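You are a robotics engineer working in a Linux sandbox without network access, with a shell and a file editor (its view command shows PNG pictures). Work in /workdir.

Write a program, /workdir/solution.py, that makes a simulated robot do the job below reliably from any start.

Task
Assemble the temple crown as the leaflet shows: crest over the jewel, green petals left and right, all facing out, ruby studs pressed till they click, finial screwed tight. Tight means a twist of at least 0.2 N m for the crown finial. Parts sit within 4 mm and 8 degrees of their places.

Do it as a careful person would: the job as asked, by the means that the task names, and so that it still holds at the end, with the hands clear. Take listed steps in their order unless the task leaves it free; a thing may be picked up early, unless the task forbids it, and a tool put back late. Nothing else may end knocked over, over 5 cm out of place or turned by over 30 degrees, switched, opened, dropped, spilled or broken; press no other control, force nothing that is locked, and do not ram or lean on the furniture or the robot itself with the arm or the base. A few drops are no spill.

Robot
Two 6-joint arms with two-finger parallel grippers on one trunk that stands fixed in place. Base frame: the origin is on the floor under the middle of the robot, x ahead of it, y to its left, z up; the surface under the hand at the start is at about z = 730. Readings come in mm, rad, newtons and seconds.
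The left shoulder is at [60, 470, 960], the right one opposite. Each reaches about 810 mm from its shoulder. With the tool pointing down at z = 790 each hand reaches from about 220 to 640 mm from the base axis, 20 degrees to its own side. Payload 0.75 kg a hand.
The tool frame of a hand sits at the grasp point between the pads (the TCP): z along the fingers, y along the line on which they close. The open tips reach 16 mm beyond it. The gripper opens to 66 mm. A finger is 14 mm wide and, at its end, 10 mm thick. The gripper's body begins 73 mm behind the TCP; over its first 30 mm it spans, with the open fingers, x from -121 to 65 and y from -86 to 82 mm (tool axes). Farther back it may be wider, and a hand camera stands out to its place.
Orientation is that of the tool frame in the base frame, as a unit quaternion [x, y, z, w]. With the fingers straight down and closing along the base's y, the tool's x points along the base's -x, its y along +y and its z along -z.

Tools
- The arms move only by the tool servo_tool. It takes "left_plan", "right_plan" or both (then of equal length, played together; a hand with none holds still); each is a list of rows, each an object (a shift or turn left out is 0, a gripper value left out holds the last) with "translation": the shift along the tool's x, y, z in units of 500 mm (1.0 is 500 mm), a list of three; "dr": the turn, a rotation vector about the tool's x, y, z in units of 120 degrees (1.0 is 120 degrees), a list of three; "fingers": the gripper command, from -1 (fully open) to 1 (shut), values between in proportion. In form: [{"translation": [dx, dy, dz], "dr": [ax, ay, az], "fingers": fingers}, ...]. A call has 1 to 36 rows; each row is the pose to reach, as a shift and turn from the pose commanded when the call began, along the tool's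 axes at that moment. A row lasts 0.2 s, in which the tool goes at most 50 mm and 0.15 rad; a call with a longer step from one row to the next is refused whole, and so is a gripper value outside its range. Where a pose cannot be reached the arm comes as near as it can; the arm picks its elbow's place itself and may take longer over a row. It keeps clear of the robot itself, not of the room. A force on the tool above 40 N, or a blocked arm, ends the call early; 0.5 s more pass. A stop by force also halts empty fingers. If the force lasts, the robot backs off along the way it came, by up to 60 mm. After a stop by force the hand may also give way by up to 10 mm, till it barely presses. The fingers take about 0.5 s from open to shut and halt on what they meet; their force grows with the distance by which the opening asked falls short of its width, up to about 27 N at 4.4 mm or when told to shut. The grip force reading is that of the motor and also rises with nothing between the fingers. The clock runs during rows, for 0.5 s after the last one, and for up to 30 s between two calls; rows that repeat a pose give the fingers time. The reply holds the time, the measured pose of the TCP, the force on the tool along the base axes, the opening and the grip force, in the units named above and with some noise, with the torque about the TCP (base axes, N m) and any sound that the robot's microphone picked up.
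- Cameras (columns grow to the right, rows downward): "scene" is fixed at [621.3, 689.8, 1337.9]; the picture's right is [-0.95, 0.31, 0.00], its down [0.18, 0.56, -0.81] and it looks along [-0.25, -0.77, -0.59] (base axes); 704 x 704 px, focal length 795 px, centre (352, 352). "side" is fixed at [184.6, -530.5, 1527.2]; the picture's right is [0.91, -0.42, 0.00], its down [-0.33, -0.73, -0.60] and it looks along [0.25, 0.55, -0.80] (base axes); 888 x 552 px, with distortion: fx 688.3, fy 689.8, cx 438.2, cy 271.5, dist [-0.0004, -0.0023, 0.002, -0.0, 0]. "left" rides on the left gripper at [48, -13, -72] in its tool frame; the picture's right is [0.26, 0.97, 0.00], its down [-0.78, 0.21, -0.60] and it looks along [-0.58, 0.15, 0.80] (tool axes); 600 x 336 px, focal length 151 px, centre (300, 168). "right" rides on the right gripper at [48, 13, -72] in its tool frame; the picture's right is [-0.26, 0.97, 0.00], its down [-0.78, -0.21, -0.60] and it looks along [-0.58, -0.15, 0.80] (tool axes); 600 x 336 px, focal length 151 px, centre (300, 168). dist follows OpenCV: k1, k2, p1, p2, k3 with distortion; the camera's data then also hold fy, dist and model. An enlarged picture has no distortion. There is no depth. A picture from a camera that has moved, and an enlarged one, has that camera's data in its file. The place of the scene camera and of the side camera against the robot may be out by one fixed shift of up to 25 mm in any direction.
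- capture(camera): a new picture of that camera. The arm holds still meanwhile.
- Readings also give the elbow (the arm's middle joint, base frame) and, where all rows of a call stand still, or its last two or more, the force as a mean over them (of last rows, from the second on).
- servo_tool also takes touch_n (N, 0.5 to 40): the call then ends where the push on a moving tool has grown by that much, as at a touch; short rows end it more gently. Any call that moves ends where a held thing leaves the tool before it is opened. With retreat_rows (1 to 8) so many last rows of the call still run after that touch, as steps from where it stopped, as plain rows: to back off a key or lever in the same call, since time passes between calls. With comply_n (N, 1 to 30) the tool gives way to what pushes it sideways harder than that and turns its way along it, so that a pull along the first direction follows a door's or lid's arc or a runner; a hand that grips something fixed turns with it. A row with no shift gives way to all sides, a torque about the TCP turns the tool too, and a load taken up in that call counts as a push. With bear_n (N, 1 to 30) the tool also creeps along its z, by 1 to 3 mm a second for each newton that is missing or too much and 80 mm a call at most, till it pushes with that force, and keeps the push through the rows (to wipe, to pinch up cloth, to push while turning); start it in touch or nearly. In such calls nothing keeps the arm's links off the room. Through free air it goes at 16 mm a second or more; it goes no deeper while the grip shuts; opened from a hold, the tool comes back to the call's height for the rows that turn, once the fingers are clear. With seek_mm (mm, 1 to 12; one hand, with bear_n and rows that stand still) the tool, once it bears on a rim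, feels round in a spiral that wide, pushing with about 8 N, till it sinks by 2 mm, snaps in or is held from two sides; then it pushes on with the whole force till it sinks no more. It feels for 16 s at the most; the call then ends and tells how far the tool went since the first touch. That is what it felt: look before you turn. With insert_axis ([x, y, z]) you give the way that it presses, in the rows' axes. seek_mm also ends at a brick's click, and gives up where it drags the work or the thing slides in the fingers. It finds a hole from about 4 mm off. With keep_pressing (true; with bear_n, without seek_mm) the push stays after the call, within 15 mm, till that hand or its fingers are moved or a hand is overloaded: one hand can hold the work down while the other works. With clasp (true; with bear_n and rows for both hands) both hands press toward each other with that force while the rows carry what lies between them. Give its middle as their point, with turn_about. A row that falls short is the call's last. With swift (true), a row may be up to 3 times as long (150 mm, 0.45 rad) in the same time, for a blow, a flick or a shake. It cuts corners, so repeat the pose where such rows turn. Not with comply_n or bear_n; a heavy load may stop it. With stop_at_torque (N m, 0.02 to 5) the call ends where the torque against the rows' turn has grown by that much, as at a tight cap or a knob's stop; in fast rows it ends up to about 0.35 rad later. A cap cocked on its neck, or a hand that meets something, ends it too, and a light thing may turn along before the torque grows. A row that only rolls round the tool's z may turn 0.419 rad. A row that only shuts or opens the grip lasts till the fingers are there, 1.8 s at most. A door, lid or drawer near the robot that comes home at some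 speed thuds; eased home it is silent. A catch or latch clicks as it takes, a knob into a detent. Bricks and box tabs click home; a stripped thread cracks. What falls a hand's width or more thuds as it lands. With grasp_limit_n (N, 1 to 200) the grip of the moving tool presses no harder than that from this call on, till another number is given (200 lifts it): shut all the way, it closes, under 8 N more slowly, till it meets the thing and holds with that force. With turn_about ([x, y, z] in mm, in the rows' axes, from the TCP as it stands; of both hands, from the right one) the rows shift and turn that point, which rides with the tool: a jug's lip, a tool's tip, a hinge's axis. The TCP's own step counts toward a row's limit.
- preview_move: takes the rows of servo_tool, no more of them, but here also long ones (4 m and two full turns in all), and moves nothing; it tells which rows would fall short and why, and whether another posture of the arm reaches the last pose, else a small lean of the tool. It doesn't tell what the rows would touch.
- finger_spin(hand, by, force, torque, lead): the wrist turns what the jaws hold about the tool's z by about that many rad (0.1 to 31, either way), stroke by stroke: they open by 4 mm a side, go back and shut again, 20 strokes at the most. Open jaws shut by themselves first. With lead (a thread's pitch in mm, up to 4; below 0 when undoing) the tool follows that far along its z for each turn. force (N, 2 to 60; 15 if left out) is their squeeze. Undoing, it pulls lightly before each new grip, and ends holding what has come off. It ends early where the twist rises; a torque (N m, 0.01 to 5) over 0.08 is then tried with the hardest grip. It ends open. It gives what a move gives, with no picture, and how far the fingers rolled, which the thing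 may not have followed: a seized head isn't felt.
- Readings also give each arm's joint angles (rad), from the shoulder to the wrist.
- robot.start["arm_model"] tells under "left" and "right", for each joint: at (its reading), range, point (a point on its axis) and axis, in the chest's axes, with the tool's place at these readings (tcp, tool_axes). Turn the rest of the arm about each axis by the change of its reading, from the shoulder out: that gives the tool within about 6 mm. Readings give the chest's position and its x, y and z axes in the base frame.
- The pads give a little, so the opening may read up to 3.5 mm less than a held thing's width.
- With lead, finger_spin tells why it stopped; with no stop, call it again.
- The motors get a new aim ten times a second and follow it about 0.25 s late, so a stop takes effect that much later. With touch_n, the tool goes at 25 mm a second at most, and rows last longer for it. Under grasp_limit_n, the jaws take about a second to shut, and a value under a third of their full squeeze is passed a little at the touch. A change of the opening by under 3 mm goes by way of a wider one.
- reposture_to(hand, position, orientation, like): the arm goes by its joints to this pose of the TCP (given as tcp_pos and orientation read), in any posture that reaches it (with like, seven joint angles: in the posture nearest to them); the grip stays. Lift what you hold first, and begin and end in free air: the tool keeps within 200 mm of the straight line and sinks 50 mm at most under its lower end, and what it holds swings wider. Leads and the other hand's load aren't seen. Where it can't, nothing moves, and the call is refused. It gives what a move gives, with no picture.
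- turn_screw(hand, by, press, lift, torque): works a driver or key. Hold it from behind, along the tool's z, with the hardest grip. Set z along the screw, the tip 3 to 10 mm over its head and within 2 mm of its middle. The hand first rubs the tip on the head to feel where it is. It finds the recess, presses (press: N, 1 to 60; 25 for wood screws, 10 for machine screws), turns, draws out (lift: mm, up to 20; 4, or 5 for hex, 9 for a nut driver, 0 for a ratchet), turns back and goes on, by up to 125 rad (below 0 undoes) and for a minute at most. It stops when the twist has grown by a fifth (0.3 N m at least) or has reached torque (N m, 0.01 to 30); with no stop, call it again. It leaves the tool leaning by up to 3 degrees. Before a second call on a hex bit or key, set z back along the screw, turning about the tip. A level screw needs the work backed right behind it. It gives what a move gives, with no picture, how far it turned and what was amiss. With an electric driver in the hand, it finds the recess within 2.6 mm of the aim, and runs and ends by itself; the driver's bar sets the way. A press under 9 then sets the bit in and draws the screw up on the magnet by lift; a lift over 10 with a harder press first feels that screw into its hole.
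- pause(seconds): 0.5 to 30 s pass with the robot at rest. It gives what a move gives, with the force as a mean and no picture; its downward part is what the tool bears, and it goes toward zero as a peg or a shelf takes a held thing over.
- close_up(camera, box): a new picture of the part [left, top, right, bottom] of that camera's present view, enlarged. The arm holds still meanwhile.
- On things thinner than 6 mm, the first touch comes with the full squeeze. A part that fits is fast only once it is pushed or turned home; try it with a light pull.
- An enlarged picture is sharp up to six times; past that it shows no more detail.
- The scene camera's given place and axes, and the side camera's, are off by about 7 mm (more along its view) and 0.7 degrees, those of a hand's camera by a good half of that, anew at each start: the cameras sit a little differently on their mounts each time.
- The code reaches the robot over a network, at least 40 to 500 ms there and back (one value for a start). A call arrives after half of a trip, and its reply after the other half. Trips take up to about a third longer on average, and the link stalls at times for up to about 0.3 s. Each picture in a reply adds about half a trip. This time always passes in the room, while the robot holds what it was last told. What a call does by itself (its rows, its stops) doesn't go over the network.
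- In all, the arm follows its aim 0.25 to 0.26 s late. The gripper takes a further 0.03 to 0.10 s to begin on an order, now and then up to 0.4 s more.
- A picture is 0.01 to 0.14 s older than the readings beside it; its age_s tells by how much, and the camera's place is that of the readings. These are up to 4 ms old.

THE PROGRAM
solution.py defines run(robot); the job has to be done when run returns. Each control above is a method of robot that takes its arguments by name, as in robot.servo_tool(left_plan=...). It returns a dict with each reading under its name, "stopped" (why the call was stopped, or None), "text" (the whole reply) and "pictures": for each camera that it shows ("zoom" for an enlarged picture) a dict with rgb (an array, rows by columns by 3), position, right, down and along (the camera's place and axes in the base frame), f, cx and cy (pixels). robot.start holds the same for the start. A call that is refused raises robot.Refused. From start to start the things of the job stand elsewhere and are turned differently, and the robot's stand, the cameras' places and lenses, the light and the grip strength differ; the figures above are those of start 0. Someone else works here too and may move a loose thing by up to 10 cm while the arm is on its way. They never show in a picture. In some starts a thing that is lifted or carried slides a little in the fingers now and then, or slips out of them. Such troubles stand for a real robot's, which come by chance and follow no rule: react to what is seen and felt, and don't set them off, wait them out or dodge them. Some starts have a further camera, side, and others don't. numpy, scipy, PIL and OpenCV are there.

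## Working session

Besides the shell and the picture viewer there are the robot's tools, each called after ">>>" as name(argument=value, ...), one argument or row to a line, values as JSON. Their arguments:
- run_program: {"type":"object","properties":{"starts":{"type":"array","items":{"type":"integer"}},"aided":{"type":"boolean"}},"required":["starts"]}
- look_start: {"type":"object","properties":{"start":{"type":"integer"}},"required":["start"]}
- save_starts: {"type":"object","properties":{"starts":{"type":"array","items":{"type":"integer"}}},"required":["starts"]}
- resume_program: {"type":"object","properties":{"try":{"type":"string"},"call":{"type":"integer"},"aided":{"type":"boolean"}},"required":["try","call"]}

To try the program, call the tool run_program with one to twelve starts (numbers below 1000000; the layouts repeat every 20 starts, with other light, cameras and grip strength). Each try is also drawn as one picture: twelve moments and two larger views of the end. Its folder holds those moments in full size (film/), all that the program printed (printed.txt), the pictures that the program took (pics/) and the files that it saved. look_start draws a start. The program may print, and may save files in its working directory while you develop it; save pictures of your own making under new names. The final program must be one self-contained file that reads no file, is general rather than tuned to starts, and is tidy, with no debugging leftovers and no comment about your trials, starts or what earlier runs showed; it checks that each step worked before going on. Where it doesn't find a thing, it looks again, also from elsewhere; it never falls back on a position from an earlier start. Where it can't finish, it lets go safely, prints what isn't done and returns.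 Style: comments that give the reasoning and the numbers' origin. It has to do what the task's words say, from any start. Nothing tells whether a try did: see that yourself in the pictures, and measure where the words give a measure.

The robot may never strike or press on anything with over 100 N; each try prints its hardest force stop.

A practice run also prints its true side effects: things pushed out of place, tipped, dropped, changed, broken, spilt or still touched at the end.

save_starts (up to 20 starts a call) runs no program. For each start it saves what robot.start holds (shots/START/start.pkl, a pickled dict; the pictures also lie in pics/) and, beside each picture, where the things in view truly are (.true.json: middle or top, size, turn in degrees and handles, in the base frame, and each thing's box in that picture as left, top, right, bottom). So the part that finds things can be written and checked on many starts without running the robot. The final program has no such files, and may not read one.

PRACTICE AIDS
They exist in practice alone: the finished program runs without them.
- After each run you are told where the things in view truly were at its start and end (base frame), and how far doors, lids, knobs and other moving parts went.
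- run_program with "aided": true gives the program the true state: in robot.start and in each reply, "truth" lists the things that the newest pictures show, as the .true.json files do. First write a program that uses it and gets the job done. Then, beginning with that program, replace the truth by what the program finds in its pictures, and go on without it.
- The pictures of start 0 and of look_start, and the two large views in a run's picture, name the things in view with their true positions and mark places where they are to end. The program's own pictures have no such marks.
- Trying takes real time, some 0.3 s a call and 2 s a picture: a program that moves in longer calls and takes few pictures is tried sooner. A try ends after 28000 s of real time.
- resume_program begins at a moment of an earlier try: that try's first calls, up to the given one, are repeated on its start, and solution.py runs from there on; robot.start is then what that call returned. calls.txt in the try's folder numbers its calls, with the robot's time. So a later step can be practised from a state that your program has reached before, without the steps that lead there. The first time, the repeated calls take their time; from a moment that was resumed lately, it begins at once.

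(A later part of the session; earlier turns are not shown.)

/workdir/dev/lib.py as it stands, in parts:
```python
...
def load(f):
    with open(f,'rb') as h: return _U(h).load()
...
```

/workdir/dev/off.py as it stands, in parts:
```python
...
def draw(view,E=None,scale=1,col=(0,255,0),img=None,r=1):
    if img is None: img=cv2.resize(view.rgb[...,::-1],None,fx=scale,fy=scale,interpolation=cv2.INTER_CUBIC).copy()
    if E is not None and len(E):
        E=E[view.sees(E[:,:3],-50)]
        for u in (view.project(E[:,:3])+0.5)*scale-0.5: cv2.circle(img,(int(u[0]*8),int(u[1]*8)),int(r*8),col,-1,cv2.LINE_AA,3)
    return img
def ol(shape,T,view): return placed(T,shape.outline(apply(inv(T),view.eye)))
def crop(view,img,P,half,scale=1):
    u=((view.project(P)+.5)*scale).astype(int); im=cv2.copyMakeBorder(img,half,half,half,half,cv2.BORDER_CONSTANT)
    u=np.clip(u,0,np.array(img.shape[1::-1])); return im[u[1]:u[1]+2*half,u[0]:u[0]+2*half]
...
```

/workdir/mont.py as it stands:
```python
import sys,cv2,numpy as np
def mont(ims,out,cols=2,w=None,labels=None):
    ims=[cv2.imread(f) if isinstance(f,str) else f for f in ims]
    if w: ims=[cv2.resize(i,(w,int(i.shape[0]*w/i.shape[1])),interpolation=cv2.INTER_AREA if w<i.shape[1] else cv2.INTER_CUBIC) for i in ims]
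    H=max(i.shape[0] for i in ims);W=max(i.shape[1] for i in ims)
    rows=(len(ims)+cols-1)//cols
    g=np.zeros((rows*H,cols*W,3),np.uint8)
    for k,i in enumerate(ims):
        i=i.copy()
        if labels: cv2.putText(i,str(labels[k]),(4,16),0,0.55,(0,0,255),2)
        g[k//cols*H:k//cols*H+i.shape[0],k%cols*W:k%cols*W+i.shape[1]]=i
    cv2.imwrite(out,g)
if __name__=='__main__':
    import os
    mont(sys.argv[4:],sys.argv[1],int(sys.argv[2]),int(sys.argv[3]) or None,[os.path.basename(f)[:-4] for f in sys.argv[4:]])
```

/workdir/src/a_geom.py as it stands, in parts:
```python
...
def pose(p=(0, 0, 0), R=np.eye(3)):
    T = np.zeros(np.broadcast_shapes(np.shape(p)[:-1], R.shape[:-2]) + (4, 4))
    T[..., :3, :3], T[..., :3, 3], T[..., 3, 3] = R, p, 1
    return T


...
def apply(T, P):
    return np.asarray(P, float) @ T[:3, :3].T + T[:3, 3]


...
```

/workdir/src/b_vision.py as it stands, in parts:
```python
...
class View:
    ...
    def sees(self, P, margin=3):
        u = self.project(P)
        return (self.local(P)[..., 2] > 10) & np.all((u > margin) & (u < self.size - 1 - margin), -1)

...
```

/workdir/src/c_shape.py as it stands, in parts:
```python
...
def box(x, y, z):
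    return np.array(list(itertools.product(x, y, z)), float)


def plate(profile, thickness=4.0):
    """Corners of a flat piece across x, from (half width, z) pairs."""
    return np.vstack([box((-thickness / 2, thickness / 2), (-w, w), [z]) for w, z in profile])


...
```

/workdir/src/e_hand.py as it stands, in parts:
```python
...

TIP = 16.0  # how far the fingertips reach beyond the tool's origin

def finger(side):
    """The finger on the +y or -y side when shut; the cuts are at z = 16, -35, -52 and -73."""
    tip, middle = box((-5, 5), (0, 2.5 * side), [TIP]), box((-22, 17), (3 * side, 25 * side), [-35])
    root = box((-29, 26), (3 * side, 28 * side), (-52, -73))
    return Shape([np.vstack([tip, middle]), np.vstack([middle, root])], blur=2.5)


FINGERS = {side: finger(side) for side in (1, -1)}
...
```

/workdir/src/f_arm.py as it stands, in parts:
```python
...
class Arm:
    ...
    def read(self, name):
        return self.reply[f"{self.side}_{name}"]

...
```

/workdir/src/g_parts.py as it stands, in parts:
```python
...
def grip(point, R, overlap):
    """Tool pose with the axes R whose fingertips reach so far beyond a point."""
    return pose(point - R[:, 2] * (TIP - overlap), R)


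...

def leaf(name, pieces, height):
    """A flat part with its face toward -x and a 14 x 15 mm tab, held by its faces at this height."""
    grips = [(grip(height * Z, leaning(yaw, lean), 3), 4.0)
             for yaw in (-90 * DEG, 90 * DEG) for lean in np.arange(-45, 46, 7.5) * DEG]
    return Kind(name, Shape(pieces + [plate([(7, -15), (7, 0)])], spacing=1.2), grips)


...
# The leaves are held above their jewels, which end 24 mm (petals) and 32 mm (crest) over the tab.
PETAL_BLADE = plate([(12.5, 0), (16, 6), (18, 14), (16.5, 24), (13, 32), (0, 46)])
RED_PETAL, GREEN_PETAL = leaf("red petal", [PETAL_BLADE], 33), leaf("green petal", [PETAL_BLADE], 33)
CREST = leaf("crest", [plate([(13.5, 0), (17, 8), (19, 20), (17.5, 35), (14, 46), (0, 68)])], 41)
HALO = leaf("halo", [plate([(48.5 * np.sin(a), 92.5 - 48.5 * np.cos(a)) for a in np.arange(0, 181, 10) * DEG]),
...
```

```bash
cd /workdir && cat dev/lib.py dev/off.py dev/mock.py dev/x4.py t5.py t9.py
```

```text
import time, pickle, os, sys, types
np.set_printoptions(precision=2, suppress=True, linewidth=200)
LOG=open('log.txt','w')
class Proxy:
    def __init__(s,robot,n=0): s._r=robot; s.n=n; s.start=robot.start; s.Refused=robot.Refused; s.last=robot.start; s.clock=0
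    def __getattr__(s,k):
        f=getattr(s._r,k)
        def g(**a):
            r=f(**a); s.n+=1; s.last=r
            if 'clock' in r: s.clock=r['clock']
            extra=[l for l in r['text'].split('\n') if not l.startswith(('clock','left_','right_','chest')) and 'joints allow' not in l] if k not in('close_up','capture') else []
            if r.get('stopped') or extra: P('   !!',k,r.get('stopped'),extra)
            return r
        return g
ROBOT=None
def P(*a): print(f'[{ROBOT.n} {ROBOT.clock:.0f}]' if ROBOT else '',*a,file=LOG,flush=True)
class _P(pickle.Pickler):
    def persistent_id(s,o):
        if isinstance(o,Proxy): return ('robot',)
        if isinstance(o,(type,types.FunctionType)) and globals().get(o.__name__) is o: return ('global',o.__name__)
class _U(pickle.Unpickler):
    def persistent_load(s,i): return ROBOT if i[0]=='robot' else globals()[i[1]]
def dump(o,f):
    with open(f,'wb') as h: _P(h).dump(o)
def load(f):
    with open(f,'rb') as h: return _U(h).load()
def checkpoint(o,name=''):
    dump(o,f'ck_{ROBOT.n}.pkl'); P('checkpoint',ROBOT.n,name)
def begin(robot):
    global ROBOT
    ROBOT=Proxy(robot); return ROBOT
def resumed(run,n):
    ROBOT.n=n; return load(f'/workdir/runs/{run}/ck_{n}.pkl')
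def save(v,name): cv2.imwrite(name+'.png',v.rgb[...,::-1]); dump(v,name+'.pkl')
def truth(name,near=None):
    r=[t for t in ROBOT.last.get('truth',[]) if name in t['name']]
    return [(t['name'],t['centre'],t['yaw'],t['tilt']) for t in r]
def quick_calibrate(A,O,n_views=4):
    sg=-1 if A.side=='right' else 1
    rng=np.random.default_rng(0)
    O.swing([np.array([sg*0.3,-0.3,1.8,0,1.5,0])])
    for n in range(n_views):
        while True:
            tg=np.array([60,-130,20.]) if (sg<0 and n%2) else np.array([30,0,30.])
            d=tg-A.root[:3,3];az=np.arctan2(d[1],d[0])
            R=rz(az+rng.uniform(-50,50)*DEG)@ry(-rng.uniform(0,40)*DEG)@rz(rng.uniform(-130,130)*DEG*min(n,1))@np.diag([-1.,1,-1])
            cam=pose(R=R)@A.lens
            T=pose(tg-cam[:3,2]*rng.uniform(250,330)-cam[:3,3],R)
            q=A.joints_for(T)
            if slack(q)>0.1 and A.tool_at(np.linspace(A.q,q,20))[:,2,3].min()>min(215,A.tool[2,3]-3):break
        A.swing([q])
        v=A.picture()
        k=np.arange(-12,12.1,2)*DEG if n<1 else np.arange(-6,6.1,2)*DEG if n<3 else np.zeros(1)
        cams=np.array([turned(v.T,np.array(w),A.tool[:3,3]) for w in itertools.product(k,k,k)])
        v2,f=search_tray(v,cams,True)
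        z=A.picture(tg,2.5); z=z.at(v2.T@inv(v.T)@z.T)
        f=fit_outline([v2,z],lambda e:tray_outline(e,True),np.eye(4),[4,3,2,2],belief(30,10))
        A.learn(z.at(inv(f.T)@z.T),f.information)
def relook(A,at=None,zoom=1.5,bare=True):
    v=A.picture(at,zoom); v2,f=fit_tray(v,[5,3,2,2],bare,belief(5,2)); g=gap(A.tool,v2.T@inv(A.lens)); A.learn(v2,f.information); P('relook',f.hits,round(f.share,2),g[:3],g[3:]/DEG); return v2
def state(A,t,T=None):
    P(t,'tcp',A.tool[:3,3],'miss',A.miss(T) if T is not None else '','w',A.width,'grip',A.read('finger_force'),'F',A.read('wrist_force'),'M',A.read('moment'))
def setup(robot):
    fixed,fit=find_tray(View(robot.start['pictures']['scene']))
    tray=fixed.told@inv(fixed.T)
    tray=pose([tray[0,3],tray[1,3],745])
    arms={s:Arm(robot,s,tray) for s in ('left','right')}
    quick_calibrate(arms['left'],arms['right'],5); quick_calibrate(arms['right'],arms['left'],5)
    return fixed,arms['left'],arms['right']
def fixed_zoom(fixed,at,zoom=6,cam='scene'):
    half=fixed.size/zoom/2; m=np.clip(fixed.project(at),half,fixed.size-half)
    return View(ROBOT.close_up(camera=cam,box=np.r_[m-half,m+half].tolist())['pictures']['zoom'],fixed.T)
def leaf_grasp(side,lean,h):
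    R=leaning(side*np.pi/2,lean*DEG)
    return pose(h*Z-R[:,2]*13,R)
# offline environment: all sources + dev lib
import glob,os
os.environ.setdefault('OMP_NUM_THREADS','1')
for _f in sorted(glob.glob('/workdir/src/[a-z]_*.py')): exec(compile(open(_f).read(),_f,'exec'))
exec(open('/workdir/dev/lib.py').read().replace("LOG=open('log.txt','w')","LOG=sys.stdout"))
sys.path.insert(0,'/workdir')
from mont import mont
def draw(view,E=None,scale=1,col=(0,255,0),img=None,r=1):
    if img is None: img=cv2.resize(view.rgb[...,::-1],None,fx=scale,fy=scale,interpolation=cv2.INTER_CUBIC).copy()
    if E is not None and len(E):
        E=E[view.sees(E[:,:3],-50)]
        for u in (view.project(E[:,:3])+0.5)*scale-0.5: cv2.circle(img,(int(u[0]*8),int(u[1]*8)),int(r*8),col,-1,cv2.LINE_AA,3)
    return img
def ol(shape,T,view): return placed(T,shape.outline(apply(inv(T),view.eye)))
def crop(view,img,P,half,scale=1):
    u=((view.project(P)+.5)*scale).astype(int); im=cv2.copyMakeBorder(img,half,half,half,half,cv2.BORDER_CONSTANT)
    u=np.clip(u,0,np.array(img.shape[1::-1])); return im[u[1]:u[1]+2*half,u[0]:u[0]+2*half]
def rectify(view,P,half=(35,35),k=10,normal=None):
    """picture resampled on the vertical plane through P; grid every 5 mm"""
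    n=unit((view.eye-P)*[1,1,0]) if normal is None else normal; e=np.cross(Z,n)
    a,b=np.meshgrid(np.arange(-half[0],half[0],1/k),np.arange(half[1],-half[1],-1/k))
    Q=P+a[...,None]*e+b[...,None]*Z
    im=sample(view.rgb,view.project(Q))[...,::-1].copy()
    for x in range(-half[0]//5*5,half[0],5): cv2.line(im,(int((x+half[0])*k),0),(int((x+half[0])*k),8 if x%10 else 16),(0,255,255))
    return im
# kinematic stand-in for the robot, to catch Python errors: python3 dev/mock.py START
import pickle,sys,os,json,glob,numpy as np
S=int(sys.argv[1]); os.makedirs(f'/tmp/m_start{S}',exist_ok=True); os.chdir(f'/tmp/m_start{S}')
exec(compile(open('/workdir/solution.py').read(),'/workdir/solution.py','exec'))
class Mock:
    class Refused(Exception): pass
    def __init__(s):
        s.start=pickle.load(open(f'/workdir/shots/{S}/start.pkl','rb')); s.r={k:v for k,v in s.start.items() if k!='pictures'}; s.r['text']=''
        s.start['truth']=[t for f in glob.glob(f'/workdir/shots/{S}/pics/*.true.json') for t in json.load(open(f))['things']]
        s.T={h:pose(s.r[h+'_tcp_pos'],Rotation.from_quat(s.r[h+'_orientation']).as_matrix()) for h in('left','right')}
        s.mount={h:inv(s.T[h])@View(s.start['pictures'][h]).told for h in s.T}; s.cmd=dict(s.T)
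    def servo_tool(s,left_plan=None,right_plan=None,**o):
        for h,p in(('left',left_plan),('right',right_plan)):
            if not p: continue
            assert len(p)<=36; last=s.cmd[h]
            for row in p:
                T=s.cmd[h]@pose(np.array(row['translation'])*500,rot(np.array(row['dr'])*120*DEG)); g=gap(last,T); last=T
                assert norm(g[:3])<=50 and norm(g[3:])<=0.15,g
            s.cmd[h]=last; s.T[h]=T=last.copy(); s.r['clock']+=0.2*len(p)+0.7
            s.r[h+'_tcp_pos']=T[:3,3].tolist(); s.r[h+'_orientation']=Rotation.from_matrix(T[:3,:3]).as_quat().tolist(); s.r[h+'_gripper_width']=max(33*(1-p[-1]['fingers']),3)
        return dict(s.r)
    def close_up(s,camera,box):
        p=dict(s.start['pictures'][camera]); H,W=p['rgb'].shape[:2]; k=W/(box[2]-box[0])
        M=np.array([[k,0,-box[0]*k],[0,k,-box[1]*k]]); p['rgb']=cv2.warpAffine(p['rgb'],M,(W,H))
        p['f']*=k; p['cx']=(p['cx']-box[0])*k; p['cy']=(p['cy']-box[1])*k
        if camera in s.T:
            C=s.T[camera]@s.mount[camera]; p.update(position=C[:3,3],right=C[:3,0],down=C[:3,1],along=C[:3,2])
        return dict(pictures={'zoom':p},text='',stopped=None)
if len(sys.argv)>2: exec(sys.argv[2])
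run(Mock())
FIN={0:None,19:(207,221),1:(191,104),14:(142,85)}
def tstate(J,kind):
    r=[t for t in ROBOT.last.get('truth',[]) if kind.name in t['name'] or (kind is STUD and 'stud' in t['name'])]
    return r
def crown_of(J): return [t for t in J.things if t is J.base or t.rides_on(J.base)]
def measure(J,things,views,prior,reaches=(6,4,3,2)):
    lead=things[0]; rel=[inv(lead.T)@t.T for t in things]
    def outline(eye):
        out=[]
        for t,r in zip(things,rel):
            E=placed(r,t.shape.outline(apply(inv(r),eye)))
            for o,ro in zip(things,rel):
                if o is not t and len(E): E=E[~o.shape.hides(ro,eye,E[:,:3])]
            out.append(E)
        return np.vstack(out)
    return fit_outline(views,outline,lead.T,reaches,prior,things)
def rep(name,T,f):
    g=gap(T,f.T); P('  fit',name,f.hits,round(f.share,2),g[:3],g[3:]/DEG)
N=[0]
def snap(J,v,name,things):
    v=copy.copy(v); v.things=[(J.things.index(t),t.T) for t in things]; save(v,f'p{ROBOT.n:04d}_{name}')
DATA=[]
def logf(A): DATA.append((A.side,A.aim.copy(),A.q.copy(),np.array(A.read('wrist_force')),np.array(A.read('moment')))); pickle.dump(DATA,open('force.pkl','wb'))
def take(J,A,t,g,turn):
    k=t.kind; t.move(t.T@k.turns[turn]); G=k.grips[g]; op=float(opening_for(k.widths[g],TAKING))
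    J.hover(A,t.T@G,45,op)
    J.take_bearings(A,t.middle)
    loose=t.place.depth==0
    v=J.look_close(A,t.middle,t.shape.radius*1.5+10); snap(J,v,'hover',[t])
    f=measure(J,[t],[v],belief([4,4,1],[3,3,3]),(12,8,5,3,2)); rep('hover',t.T,f)
    if loose: t.move(f.T)
    T=t.T@G
    up=min(t.shape.high[2]-apply(G,TIP*Z)[2]+6,22)
    A.glide(shifted(T,up*Z),8); A.settle(shifted(T,up*Z),1.5,TIP*Z,3)
    v=J.look_close(A,t.middle,t.shape.radius*1.5+10); snap(J,v,'near',[t])
    f=measure(J,[t],[v],belief([2,2,1],[2,2,2])); rep('near',t.T,f)
    if loose: t.move(f.T)
    T=t.T@G
    A.glide(T,5); P('  down',A.miss(T,TIP*Z)); A.settle(T,1.0,TIP*Z,4); P('  settled',A.miss(T,TIP*Z))
    before=A.tool
    A.grip(0); P('  shut',A.width,A.read('finger_force'),'moved',gap(before,A.tool)[:3])
    d=gap(pose(),inv(A.tool)@T)*[1,0,1,0,1,0]
    depth=t.place.depth
    t.place=Place(A,small(d)@inv(G))
    v=J.look_close(A,t.middle,t.shape.radius*1.3+5); snap(J,v,'shut',[t])
    A.glide(shifted(A.tool_at(A.goal),(depth+10)*Z),4); P('  lifted',A.width,A.tool[2,3]-before[2,3],'F',A.read('wrist_force'))
    J.rise(A)
def put(J,A,t,place,turn):
    k=t.kind; S=k.turns[turn]
    D=lambda: place.T@S@inv(t.place.seat)
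    J.hover(A,D(),place.depth+25)
    J.take_bearings(A,place.T[:3,3])
    A.glide(shifted(D(),(place.depth+9)*Z),8); A.settle(shifted(D(),(place.depth+9)*Z),2,tries=2)
    mouth=apply(place.T,(place.depth+t.shape.low[2])*Z)
    vs=[J.look_close(A,mouth+10*Z,60)]+J.watchers(mouth+10*Z,70,[t])
    for i,v in enumerate(vs): snap(J,v,f'over{i}',[t]+crown_of(J))
    for v in vs: rep('crown',J.base.T,measure(J,crown_of(J),[v],belief([2,2,0.5],[0.3,0.3,2]))); rep('held',t.T,measure(J,[t],[v],belief(2,2)))
    if place.on is not None:
        f=measure(J,crown_of(J),vs,belief([2,2,0.1],[0.05,0.05,2])); rep('crown all',J.base.T,f); J.base.move(f.T)
        P('  base',J.base.T[:3,3],rotvec(J.base.T[:3,:3])/DEG)
    rep('held all',t.T,measure(J,[t],vs,belief(2,2)))
    P('  truth',[(x['centre'],x['yaw'],x['tilt']) for x in tstate(J,k)][:6],'model',t.middle)
    tip=apply(t.place.seat,t.shape.low[2]*Z)
    checkpoint((J,A,t,place,turn),'over '+k.name)
    for n,off in enumerate([(0,0),(0,0),(1.5,0),(-1.5,0),(0,1.5),(0,-1.5)]):
        E=shifted(D(),np.r_[off,0])
        if n: A.glide(shifted(E,(place.depth+7)*Z),4)
        A.settle(shifted(E,(place.depth+3)*Z),0.8,tip,5); P('  over',A.miss(shifted(E,(place.depth+3)*Z),tip),gap(E,A.tool)[3:]/DEG)
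        z=place.depth+3
        while True:
            h=A.miss(D(),tip)[2]
            z-=3 if h>place.depth-12 or z<6 else min(12,z-3)
            A.glide(shifted(E,z*Z),3); logf(A); m=A.miss(D(),tip)
            P(f'    z {z:.0f}',m,gap(E,A.tool)[3:]/DEG,'F',A.read('wrist_force'))
            if m[2]-z>(8 if m[2]>place.depth-0.8 and place.depth else 20 if k is STUD or m[2]>1.5 else 10 if place.depth==15 else 3): break
        if m[2]<place.depth-2.5 or not place.depth: break
    A.glide(shifted(E,(m[2]-1.5)*Z),3)
    P('  eased',A.miss(D(),tip),'F',A.read('wrist_force'))
    if k is FINIAL: return
    t.place=copy.copy(place); t.place.seat=place.seat@S
    A.grip(float(opening_for(A.width+1,LEAVING))); A.glide(shifted(A.tool_at(A.goal),20*Z),5); J.rise(A,25)
    v=J.look_close(A,t.middle,t.shape.radius*1.5+15); snap(J,v,'after',[t]); rep('after',t.T,measure(J,[t],[v],belief(2,2)))
    P('  truth',[(x['centre'],x['yaw'],x['tilt']) for x in tstate(J,k)][:6],'model',t.middle)
def carry(J,kind,place):
    best=None; cands=[t for t in J.things if t.kind is kind and not t.rides_on(J.base)]
    for t in cands:
        rel=J.relief(t); a,b=Access(J.arms,rel,kind,t.place,TAKING),Access(J.arms,rel,kind,place,LEAVING); c=best_carry(a,b)
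        if best is None or c[0]<best[0]: best=(c[0],t,[(a,b)])
        if kind.name.endswith('petal') or kind is HALO:
            for p in PETAL_RACKS+[CREST_RACK]:
                if any(o is not t and norm(o.T[:3,3]-p.T[:3,3])<5 for o in J.things): continue
                for flip in (0,np.pi):
                    m=Access(J.arms,rel,kind,Place(None,p.seat@pose(R=rz(flip)),p.depth),TAKING)
                    cc=best_carry(a,m)[0]+best_carry(m,b)[0]+6
                    if cc<best[0]: best=(cc,t,[(a,m),(m,b)])
    cost,t,legs=best
    for a,b in legs:
        c,i,g=best_carry(a,b); G=kind.grips[g]
        P('==',kind.name,t.T[:3,3],'->',b.place.T[:3,3],'LR'[i],round(c,1),'lean',round(np.arctan2(-G[2,0],-G[2,2])/DEG))
        take(J,J.arms[i],t,g,a.turn[i,g]); put(J,J.arms[i],t,b.place,b.turn[i,g])
    return t
def populate(J):
    J.things+=[Thing(k,p) for k,p in zip([RED_PETAL,RED_PETAL,GREEN_PETAL,RED_PETAL,RED_PETAL,GREEN_PETAL],PETAL_RACKS)]
    J.things+=[Thing(CREST,CREST_RACK),Thing(HALO,HALO_STAND)]+[Thing(STUD,p) for p in STUD_RACKS]
def run(robot):
    robot=begin(robot); start=int(os.getcwd().split('start')[-1])
    tr={t['name']:t for t in robot.start['truth']}; o=np.array(tr['gold crest']['centre'])-[100,-160,46]
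    J=Room(robot); populate(J)
    for k in (WIDE_TIER,ROUND_TIER,RING,SMALL_TIER):
        x=tr[k.name]; J.things.append(Thing(k,Place(None,pose(np.array(x['centre'])-o-k.shape.middle,rz(x['yaw']*DEG)))))
    xy=FIN[start%20] or J.cameras['scene'].on_level([221,508],7)[:2]
    J.things.append(Thing(FINIAL,Place(None,pose([*xy,0]))))
    J.calibrate(); P('origin',o,J.cameras.keys(),[A.errors for A in J.arms]); checkpoint(J,'calibrated')
    b=J.base
    for k,a in [(CREST,180)]+[(RED_PETAL,a) for a in(45,135,315,225)]+[(GREEN_PETAL,90),(GREEN_PETAL,270)]:
        carry(J,k,Place(b,slot(a),15)); checkpoint(J)
    w=carry(J,WIDE_TIER,Place(b,pose(36*Z),135)); checkpoint(J)
    for p in STUD_HOLES: carry(J,STUD,Place(w,pose(p),7)); checkpoint(J)
    for k,z in((ROUND_TIER,92),(RING,124),(SMALL_TIER,137)): carry(J,k,Place(b,pose(z*Z),171-z)); checkpoint(J)
    for A in J.arms: J.park(A)
exec(open('dev/off.py').read())
import json
class R: pass
t0=time.time()
for s,(bx,by) in ((0,(392,-26)),(1,(342,24)),(5,(342,-76)),(6,(392,24)),(12,(392,-76))):
    r=R(); r.start=pickle.load(open(f'shots/{s}/start.pkl','rb'))
    tray=pose([bx,by,745]); arms=[Arm(r,k,tray) for k in('left','right')]
    base=Thing(BASE,Place(None,pose()))
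    pet=[Thing(k,p) for k,p in zip([RED_PETAL,RED_PETAL,GREEN_PETAL,RED_PETAL,RED_PETAL,GREEN_PETAL],PETAL_RACKS)]
    crest=Thing(CREST,CREST_RACK); halo=Thing(HALO,HALO_STAND); studs=[Thing(STUD,p) for p in STUD_RACKS]
    wide,rnd,ring,sm,fin=[Thing(k,Place(None,pose([x,y,0]))) for k,x,y in((WIDE_TIER,55,131),(ROUND_TIER,-78,300),(RING,143,248),(SMALL_TIER,101,353),(FINIAL,190,150))]
    things=[base,crest,halo,wide,rnd,ring,sm,fin]+pet+studs
    furn=furniture(tray)
    steps=[(CREST,Place(base,slot(180),15))]+[(RED_PETAL,Place(base,slot(a),15)) for a in(45,135,315,225)]+[(GREEN_PETAL,Place(base,slot(a),15)) for a in (90,270)]
    steps+=[(WIDE_TIER,Place(base,pose(36*Z),135))]+[(STUD,Place(wide,pose(p),7)) for p in STUD_HOLES]
    steps+=[(k,Place(base,pose(z*Z),171-z)) for k,z in((ROUND_TIER,92),(RING,124),(SMALL_TIER,137),(FINIAL,164))]+[(HALO,Place(base,slot(0),15))]
    print('---',bx,by)
    for k,pl in steps:
        best=None
        for t in things:
            if t.kind is k and t.place.on is None:
                rel=Relief(furn+[p for o in things if o is not t for p in placed_pieces(o.shape,o.T)])
                a,b=Access(arms,rel,k,t.place,TAKING),Access(arms,rel,k,pl,LEAVING)
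                c=best_carry(a,b)
                if best is None or c[0]<best[0][0]: best=(c,t,a,b)
        (c,i,g),t,a,b=best
        G=k.grips[g]
        print(f'{k.name:12s}',t.T[:2,3],'->',pl.T[:2,3].round(),'LR'[i],f'cost {a.cost[i,g]:.1f} {b.cost[i,g]:.1f} lean {np.arctan2(-G[2,0],-G[2,2])/DEG:.0f}','best each',a.cost.min(1).round(1),b.cost.min(1).round(1))
        t.place=pl
    print(time.time()-t0)
exec(open('dev/off.py').read())
ims=[]
fs=['runs/011_start0/p0044_near.pkl','runs/011_start19/p0044_near.pkl','runs/011_start1/p0307_near.pkl','runs/011_start1/p0171_after.pkl','runs/011_start0/p0060_over1.pkl','runs/011_start19/p0060_over1.pkl','runs/011_start1/p0151_over1.pkl','runs/011_start1/p0195_over1.pkl','runs/011_start1/p0281_over1.pkl','runs/011_start1/p0320_over2.pkl']
for f in fs:
    if not os.path.exists(f): f=sorted(glob.glob(f[:f.index('/p0')]+'/p*'+f[f.rindex('_'):]))[0]
    v=load(f); fing=[(s,T) for o,s,T in v.solids if isinstance(o,Arm) and len(s.pieces)==2]
    fing=[(s,T) for s,T in fing if v.sees(apply(T,[[0,0,16]]),-20).all()][:2]
    if not fing: continue
    k=3 if 'over' not in f else 2.5
    img=draw(v,None,k)
    for s,T in fing: img=draw(v,ol(s,T,v),k,img=img,r=1.3)
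    ims.append(crop(v,img,np.mean([apply(T,[0,0,12]) for s,T in fing],0),185,k))
ims+=[ims[0]*0]*(10-len(ims))
cv2.imwrite('v/a.png',np.vstack([np.hstack(ims[:5]),np.hstack(ims[5:])]))
```

View /workdir/start0/pics/000_scene.png

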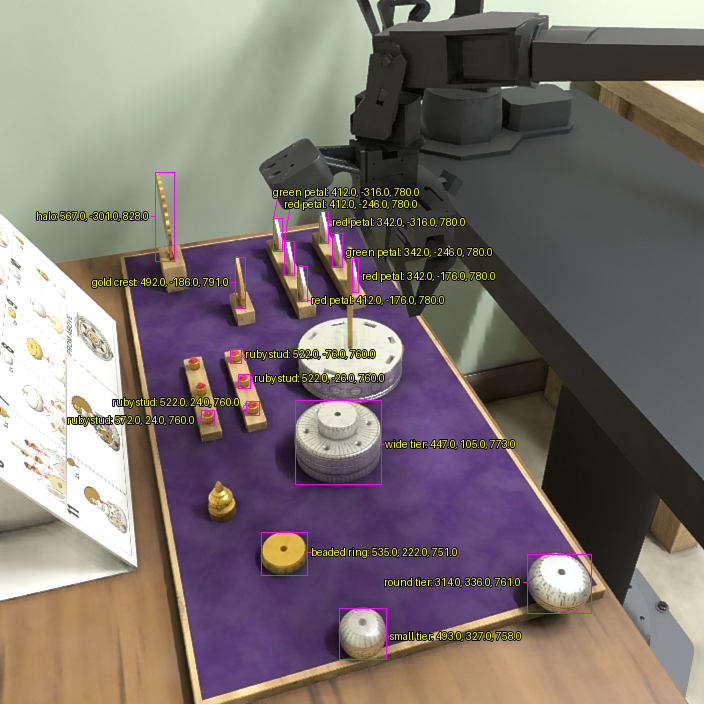

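View /workdir/start0/pics/000_side.png

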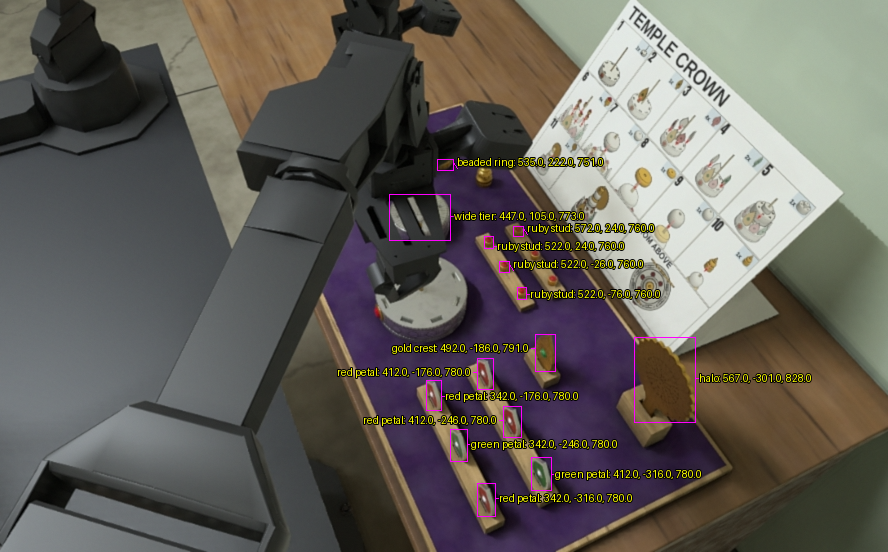

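```bash
cd /workdir && grep -n "fit held\|fit crown all\|fit after" runs/011_start0/log.txt | head -30; grep -n "!!" runs/011_start1/log.txt | cut -c1-260 | awk 'NR%40==1' | head -5; python3 - <<'E'
import pickle
s=pickle.load(open('shots/0/start.pkl','rb')); print([k for k in s]); print(s['text'][:1500])
E
ls runs/011_start0 | head -30; sed -n 1,5p runs/011_start0/calls.txt | cut -c1-300
```

```text
11:[60 81]   fit held 109 0.95 [-0.25  0.93  0.2 ] [ 0.14  0.36 -0.75]
13:[60 81]   fit held 198 0.91 [ 0.15  0.17 -0.3 ] [-1.61  0.67  0.14]
14:[60 81]   fit crown all 381 0.75 [ 0.01  0.03 -0.03] [ 0.11 -0.05  0.14]
16:[60 81]   fit held all 275 0.84 [ 0.13  0.13 -0.28] [-2.18  0.78  0.24]
31:[80 99]   fit after 84 0.98 [-1.96  0.44 -0.04] [-0.11  2.58 -2.37]
298:[447 659]    !! servo_tool stopped in row 1 (left hand): the force on the tool passed its limit at 40 N (the readings are from after the stop); the commanded pose is now the measured one ['stops so far: 1, the hardest at 40 N', 'stopped in row 1 (left hand
380:[492 725]    !! servo_tool None ['stops so far: 1, the hardest at 40 N']
463:[541 792]    !! servo_tool None ['stops so far: 1, the hardest at 40 N']
541:[590 865]    !! servo_tool None ['stops so far: 1, the hardest at 40 N']
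619:[634 925]    !! servo_tool None ['stops so far: 1, the hardest at 40 N']
['stopped', 'text', 'clock', 'left_tcp_pos', 'left_orientation', 'left_wrist_force', 'left_moment', 'left_gripper_width', 'left_finger_force', 'left_joint angles', 'left_elbow', 'right_tcp_pos', 'right_orientation', 'right_wrist_force', 'right_moment', 'right_gripper_width', 'right_finger_force', 'right_joint angles', 'right_elbow', 'chest position', 'chest axes', 'pictures', 'arm_model']
clock: 0.0
left_tcp_pos: [395.6, 132.3, 965.5]
left_orientation: [0.001, 1.0, 0.009, -0.008]
left_wrist_force: [0.0, -1.0, -0.2]
left_moment: [0.01, 0.0, -0.01]
left_gripper_width: 66.0
left_finger_force: 0.1
left_joint angles: [0.789, 0.449, 0.0, 1.253, 0.0, 1.464, 0.785]
left_elbow: [189.5, 339.0, 1204.8]
right_tcp_pos: [300.0, -187.9, 1075.6]
right_orientation: [-0.003, 1.0, -0.008, -0.005]
right_wrist_force: [0.2, 0.5, 0.4]
right_moment: [-0.01, 0.01, 0.04]
right_gripper_width: 65.8
right_finger_force: 0.0
right_joint angles: [0.867, 0.052, 0.0, 1.457, -0.002, 1.653, 0.862]
right_elbow: [109.8, -415.3, 1256.7]
chest position: [-0.1, -0.0, 960.0]
chest axes: [[1.0, 0.0, 0.0], [0.0, 1.0, 0.0], [0.0, 0.0, 1.0]]
calls.txt
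ck_37.pkl
ck_60.pkl
ck_80.pkl
film
film.png
force.pkl
log.txt
p0040_hover.pkl
p0040_hover.png
p0044_near.pkl
p0044_near.png
p0051_shut.pkl
p0051_shut.png
p0060_over0.pkl
p0060_over0.png
p0060_over1.pkl
p0060_over1.png
p0080_after.pkl
p0080_after.png
p0084_hover.pkl
p0084_hover.png
pics
printed.txt
solution.py
1 7.9 s servo_tool
2 10.5 s servo_tool
3 10.6 s close_up
4 11.6 s close_up
5 14.1 s servo_tool
```

```bash
cd /workdir && python3 - <<'E'
import re
def sub(f,a,b,n=1):
    s=open(f).read(); assert a in s,(f,a); open(f,'w').write(s.replace(a,b) if n==0 else s.replace(a,b,n))
sub('src/e_hand.py','TIP = 16.0  # how far the fingertips reach beyond the tool\'s origin','TIP = np.array([3.0, 0, 16])  # the middle of the fingertips\' ends, a little toward the camera')
sub('src/e_hand.py','box((-5, 5), (0, 2.5 * side), [TIP])','TIP + box((-5, 5), (0, 2.5 * side), [0])')
sub('src/g_parts.py','pose(point - R[:, 2] * (TIP - overlap), R)','pose(point - R @ (TIP - overlap * Z), R)')
sub('src/g_parts.py','''def leaf(name, pieces, height):
    """A flat part with its face toward -x and a 14 x 15 mm tab, held by its faces at this height."""''','''def blade(half_width, height):
    """The pointed outline that the petals and the crest share."""
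    return plate(np.array([(0.7, 0), (0.92, 0.15), (1, 0.35), (0.9, 0.55), (0.66, 0.72), (0, 1)]) * [half_width, height])


def leaf(name, pieces, height):
    """A flat part with its face toward -x and a 14 x 15 mm tab, held by its faces at this height."""''')
sub('src/g_parts.py','plate([(7, -15), (7, 0)])','plate([(5.5, -15), (7, -13.5), (7, 0)])')
sub('src/g_parts.py','''PETAL_BLADE = plate([(12.5, 0), (16, 6), (18, 14), (16.5, 24), (13, 32), (0, 46)])
RED_PETAL, GREEN_PETAL = leaf("red petal", [PETAL_BLADE], 33), leaf("green petal", [PETAL_BLADE], 33)
CREST = leaf("crest", [plate([(13.5, 0), (17, 8), (19, 20), (17.5, 35), (14, 46), (0, 68)])], 41)''','''RED_PETAL, GREEN_PETAL = leaf("red petal", [blade(18, 46)], 33), leaf("green petal", [blade(18, 46)], 33)
CREST = leaf("crest", [blade(19, 68)], 41)''')
sub('dev/lib.py',"and 'joints allow' not in l]","and 'joints allow' not in l and 'stops so far' not in l]")
E
cat > t9.py <<'E'
exec(open('dev/off.py').read())
ims=[]
fs=sorted(glob.glob('runs/011_start*/p*_near.pkl'))+sorted(glob.glob('runs/011_start*/p*_over1.pkl'))
for f in fs:
    v=load(f); fing=[(s,T) for o,s,T in v.solids if isinstance(o,Arm) and len(s.pieces)==2]
    fing=[(FINGERS[1 if s.high[1]>10 else -1],T) for s,T in fing if v.sees(apply(T,[[0,0,16]]),-20).all()][:2]
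    if not fing: continue
    k=3 if 'over' not in f else 2.5
    img=draw(v,None,k)
    for s,T in fing: img=draw(v,ol(s,T,v),k,img=img,r=1.3)
    ims.append(crop(v,img,np.mean([apply(T,[0,0,12]) for s,T in fing],0),150,k))
print(len(ims))
ims=ims[::2][:12]
ims+=[ims[0]*0]*(12-len(ims))
cv2.imwrite('v/a.png',np.vstack([np.hstack(ims[:6]),np.hstack(ims[6:])]))
E
rm -f v/a.png; python3 t9.py
```

```text
32
```

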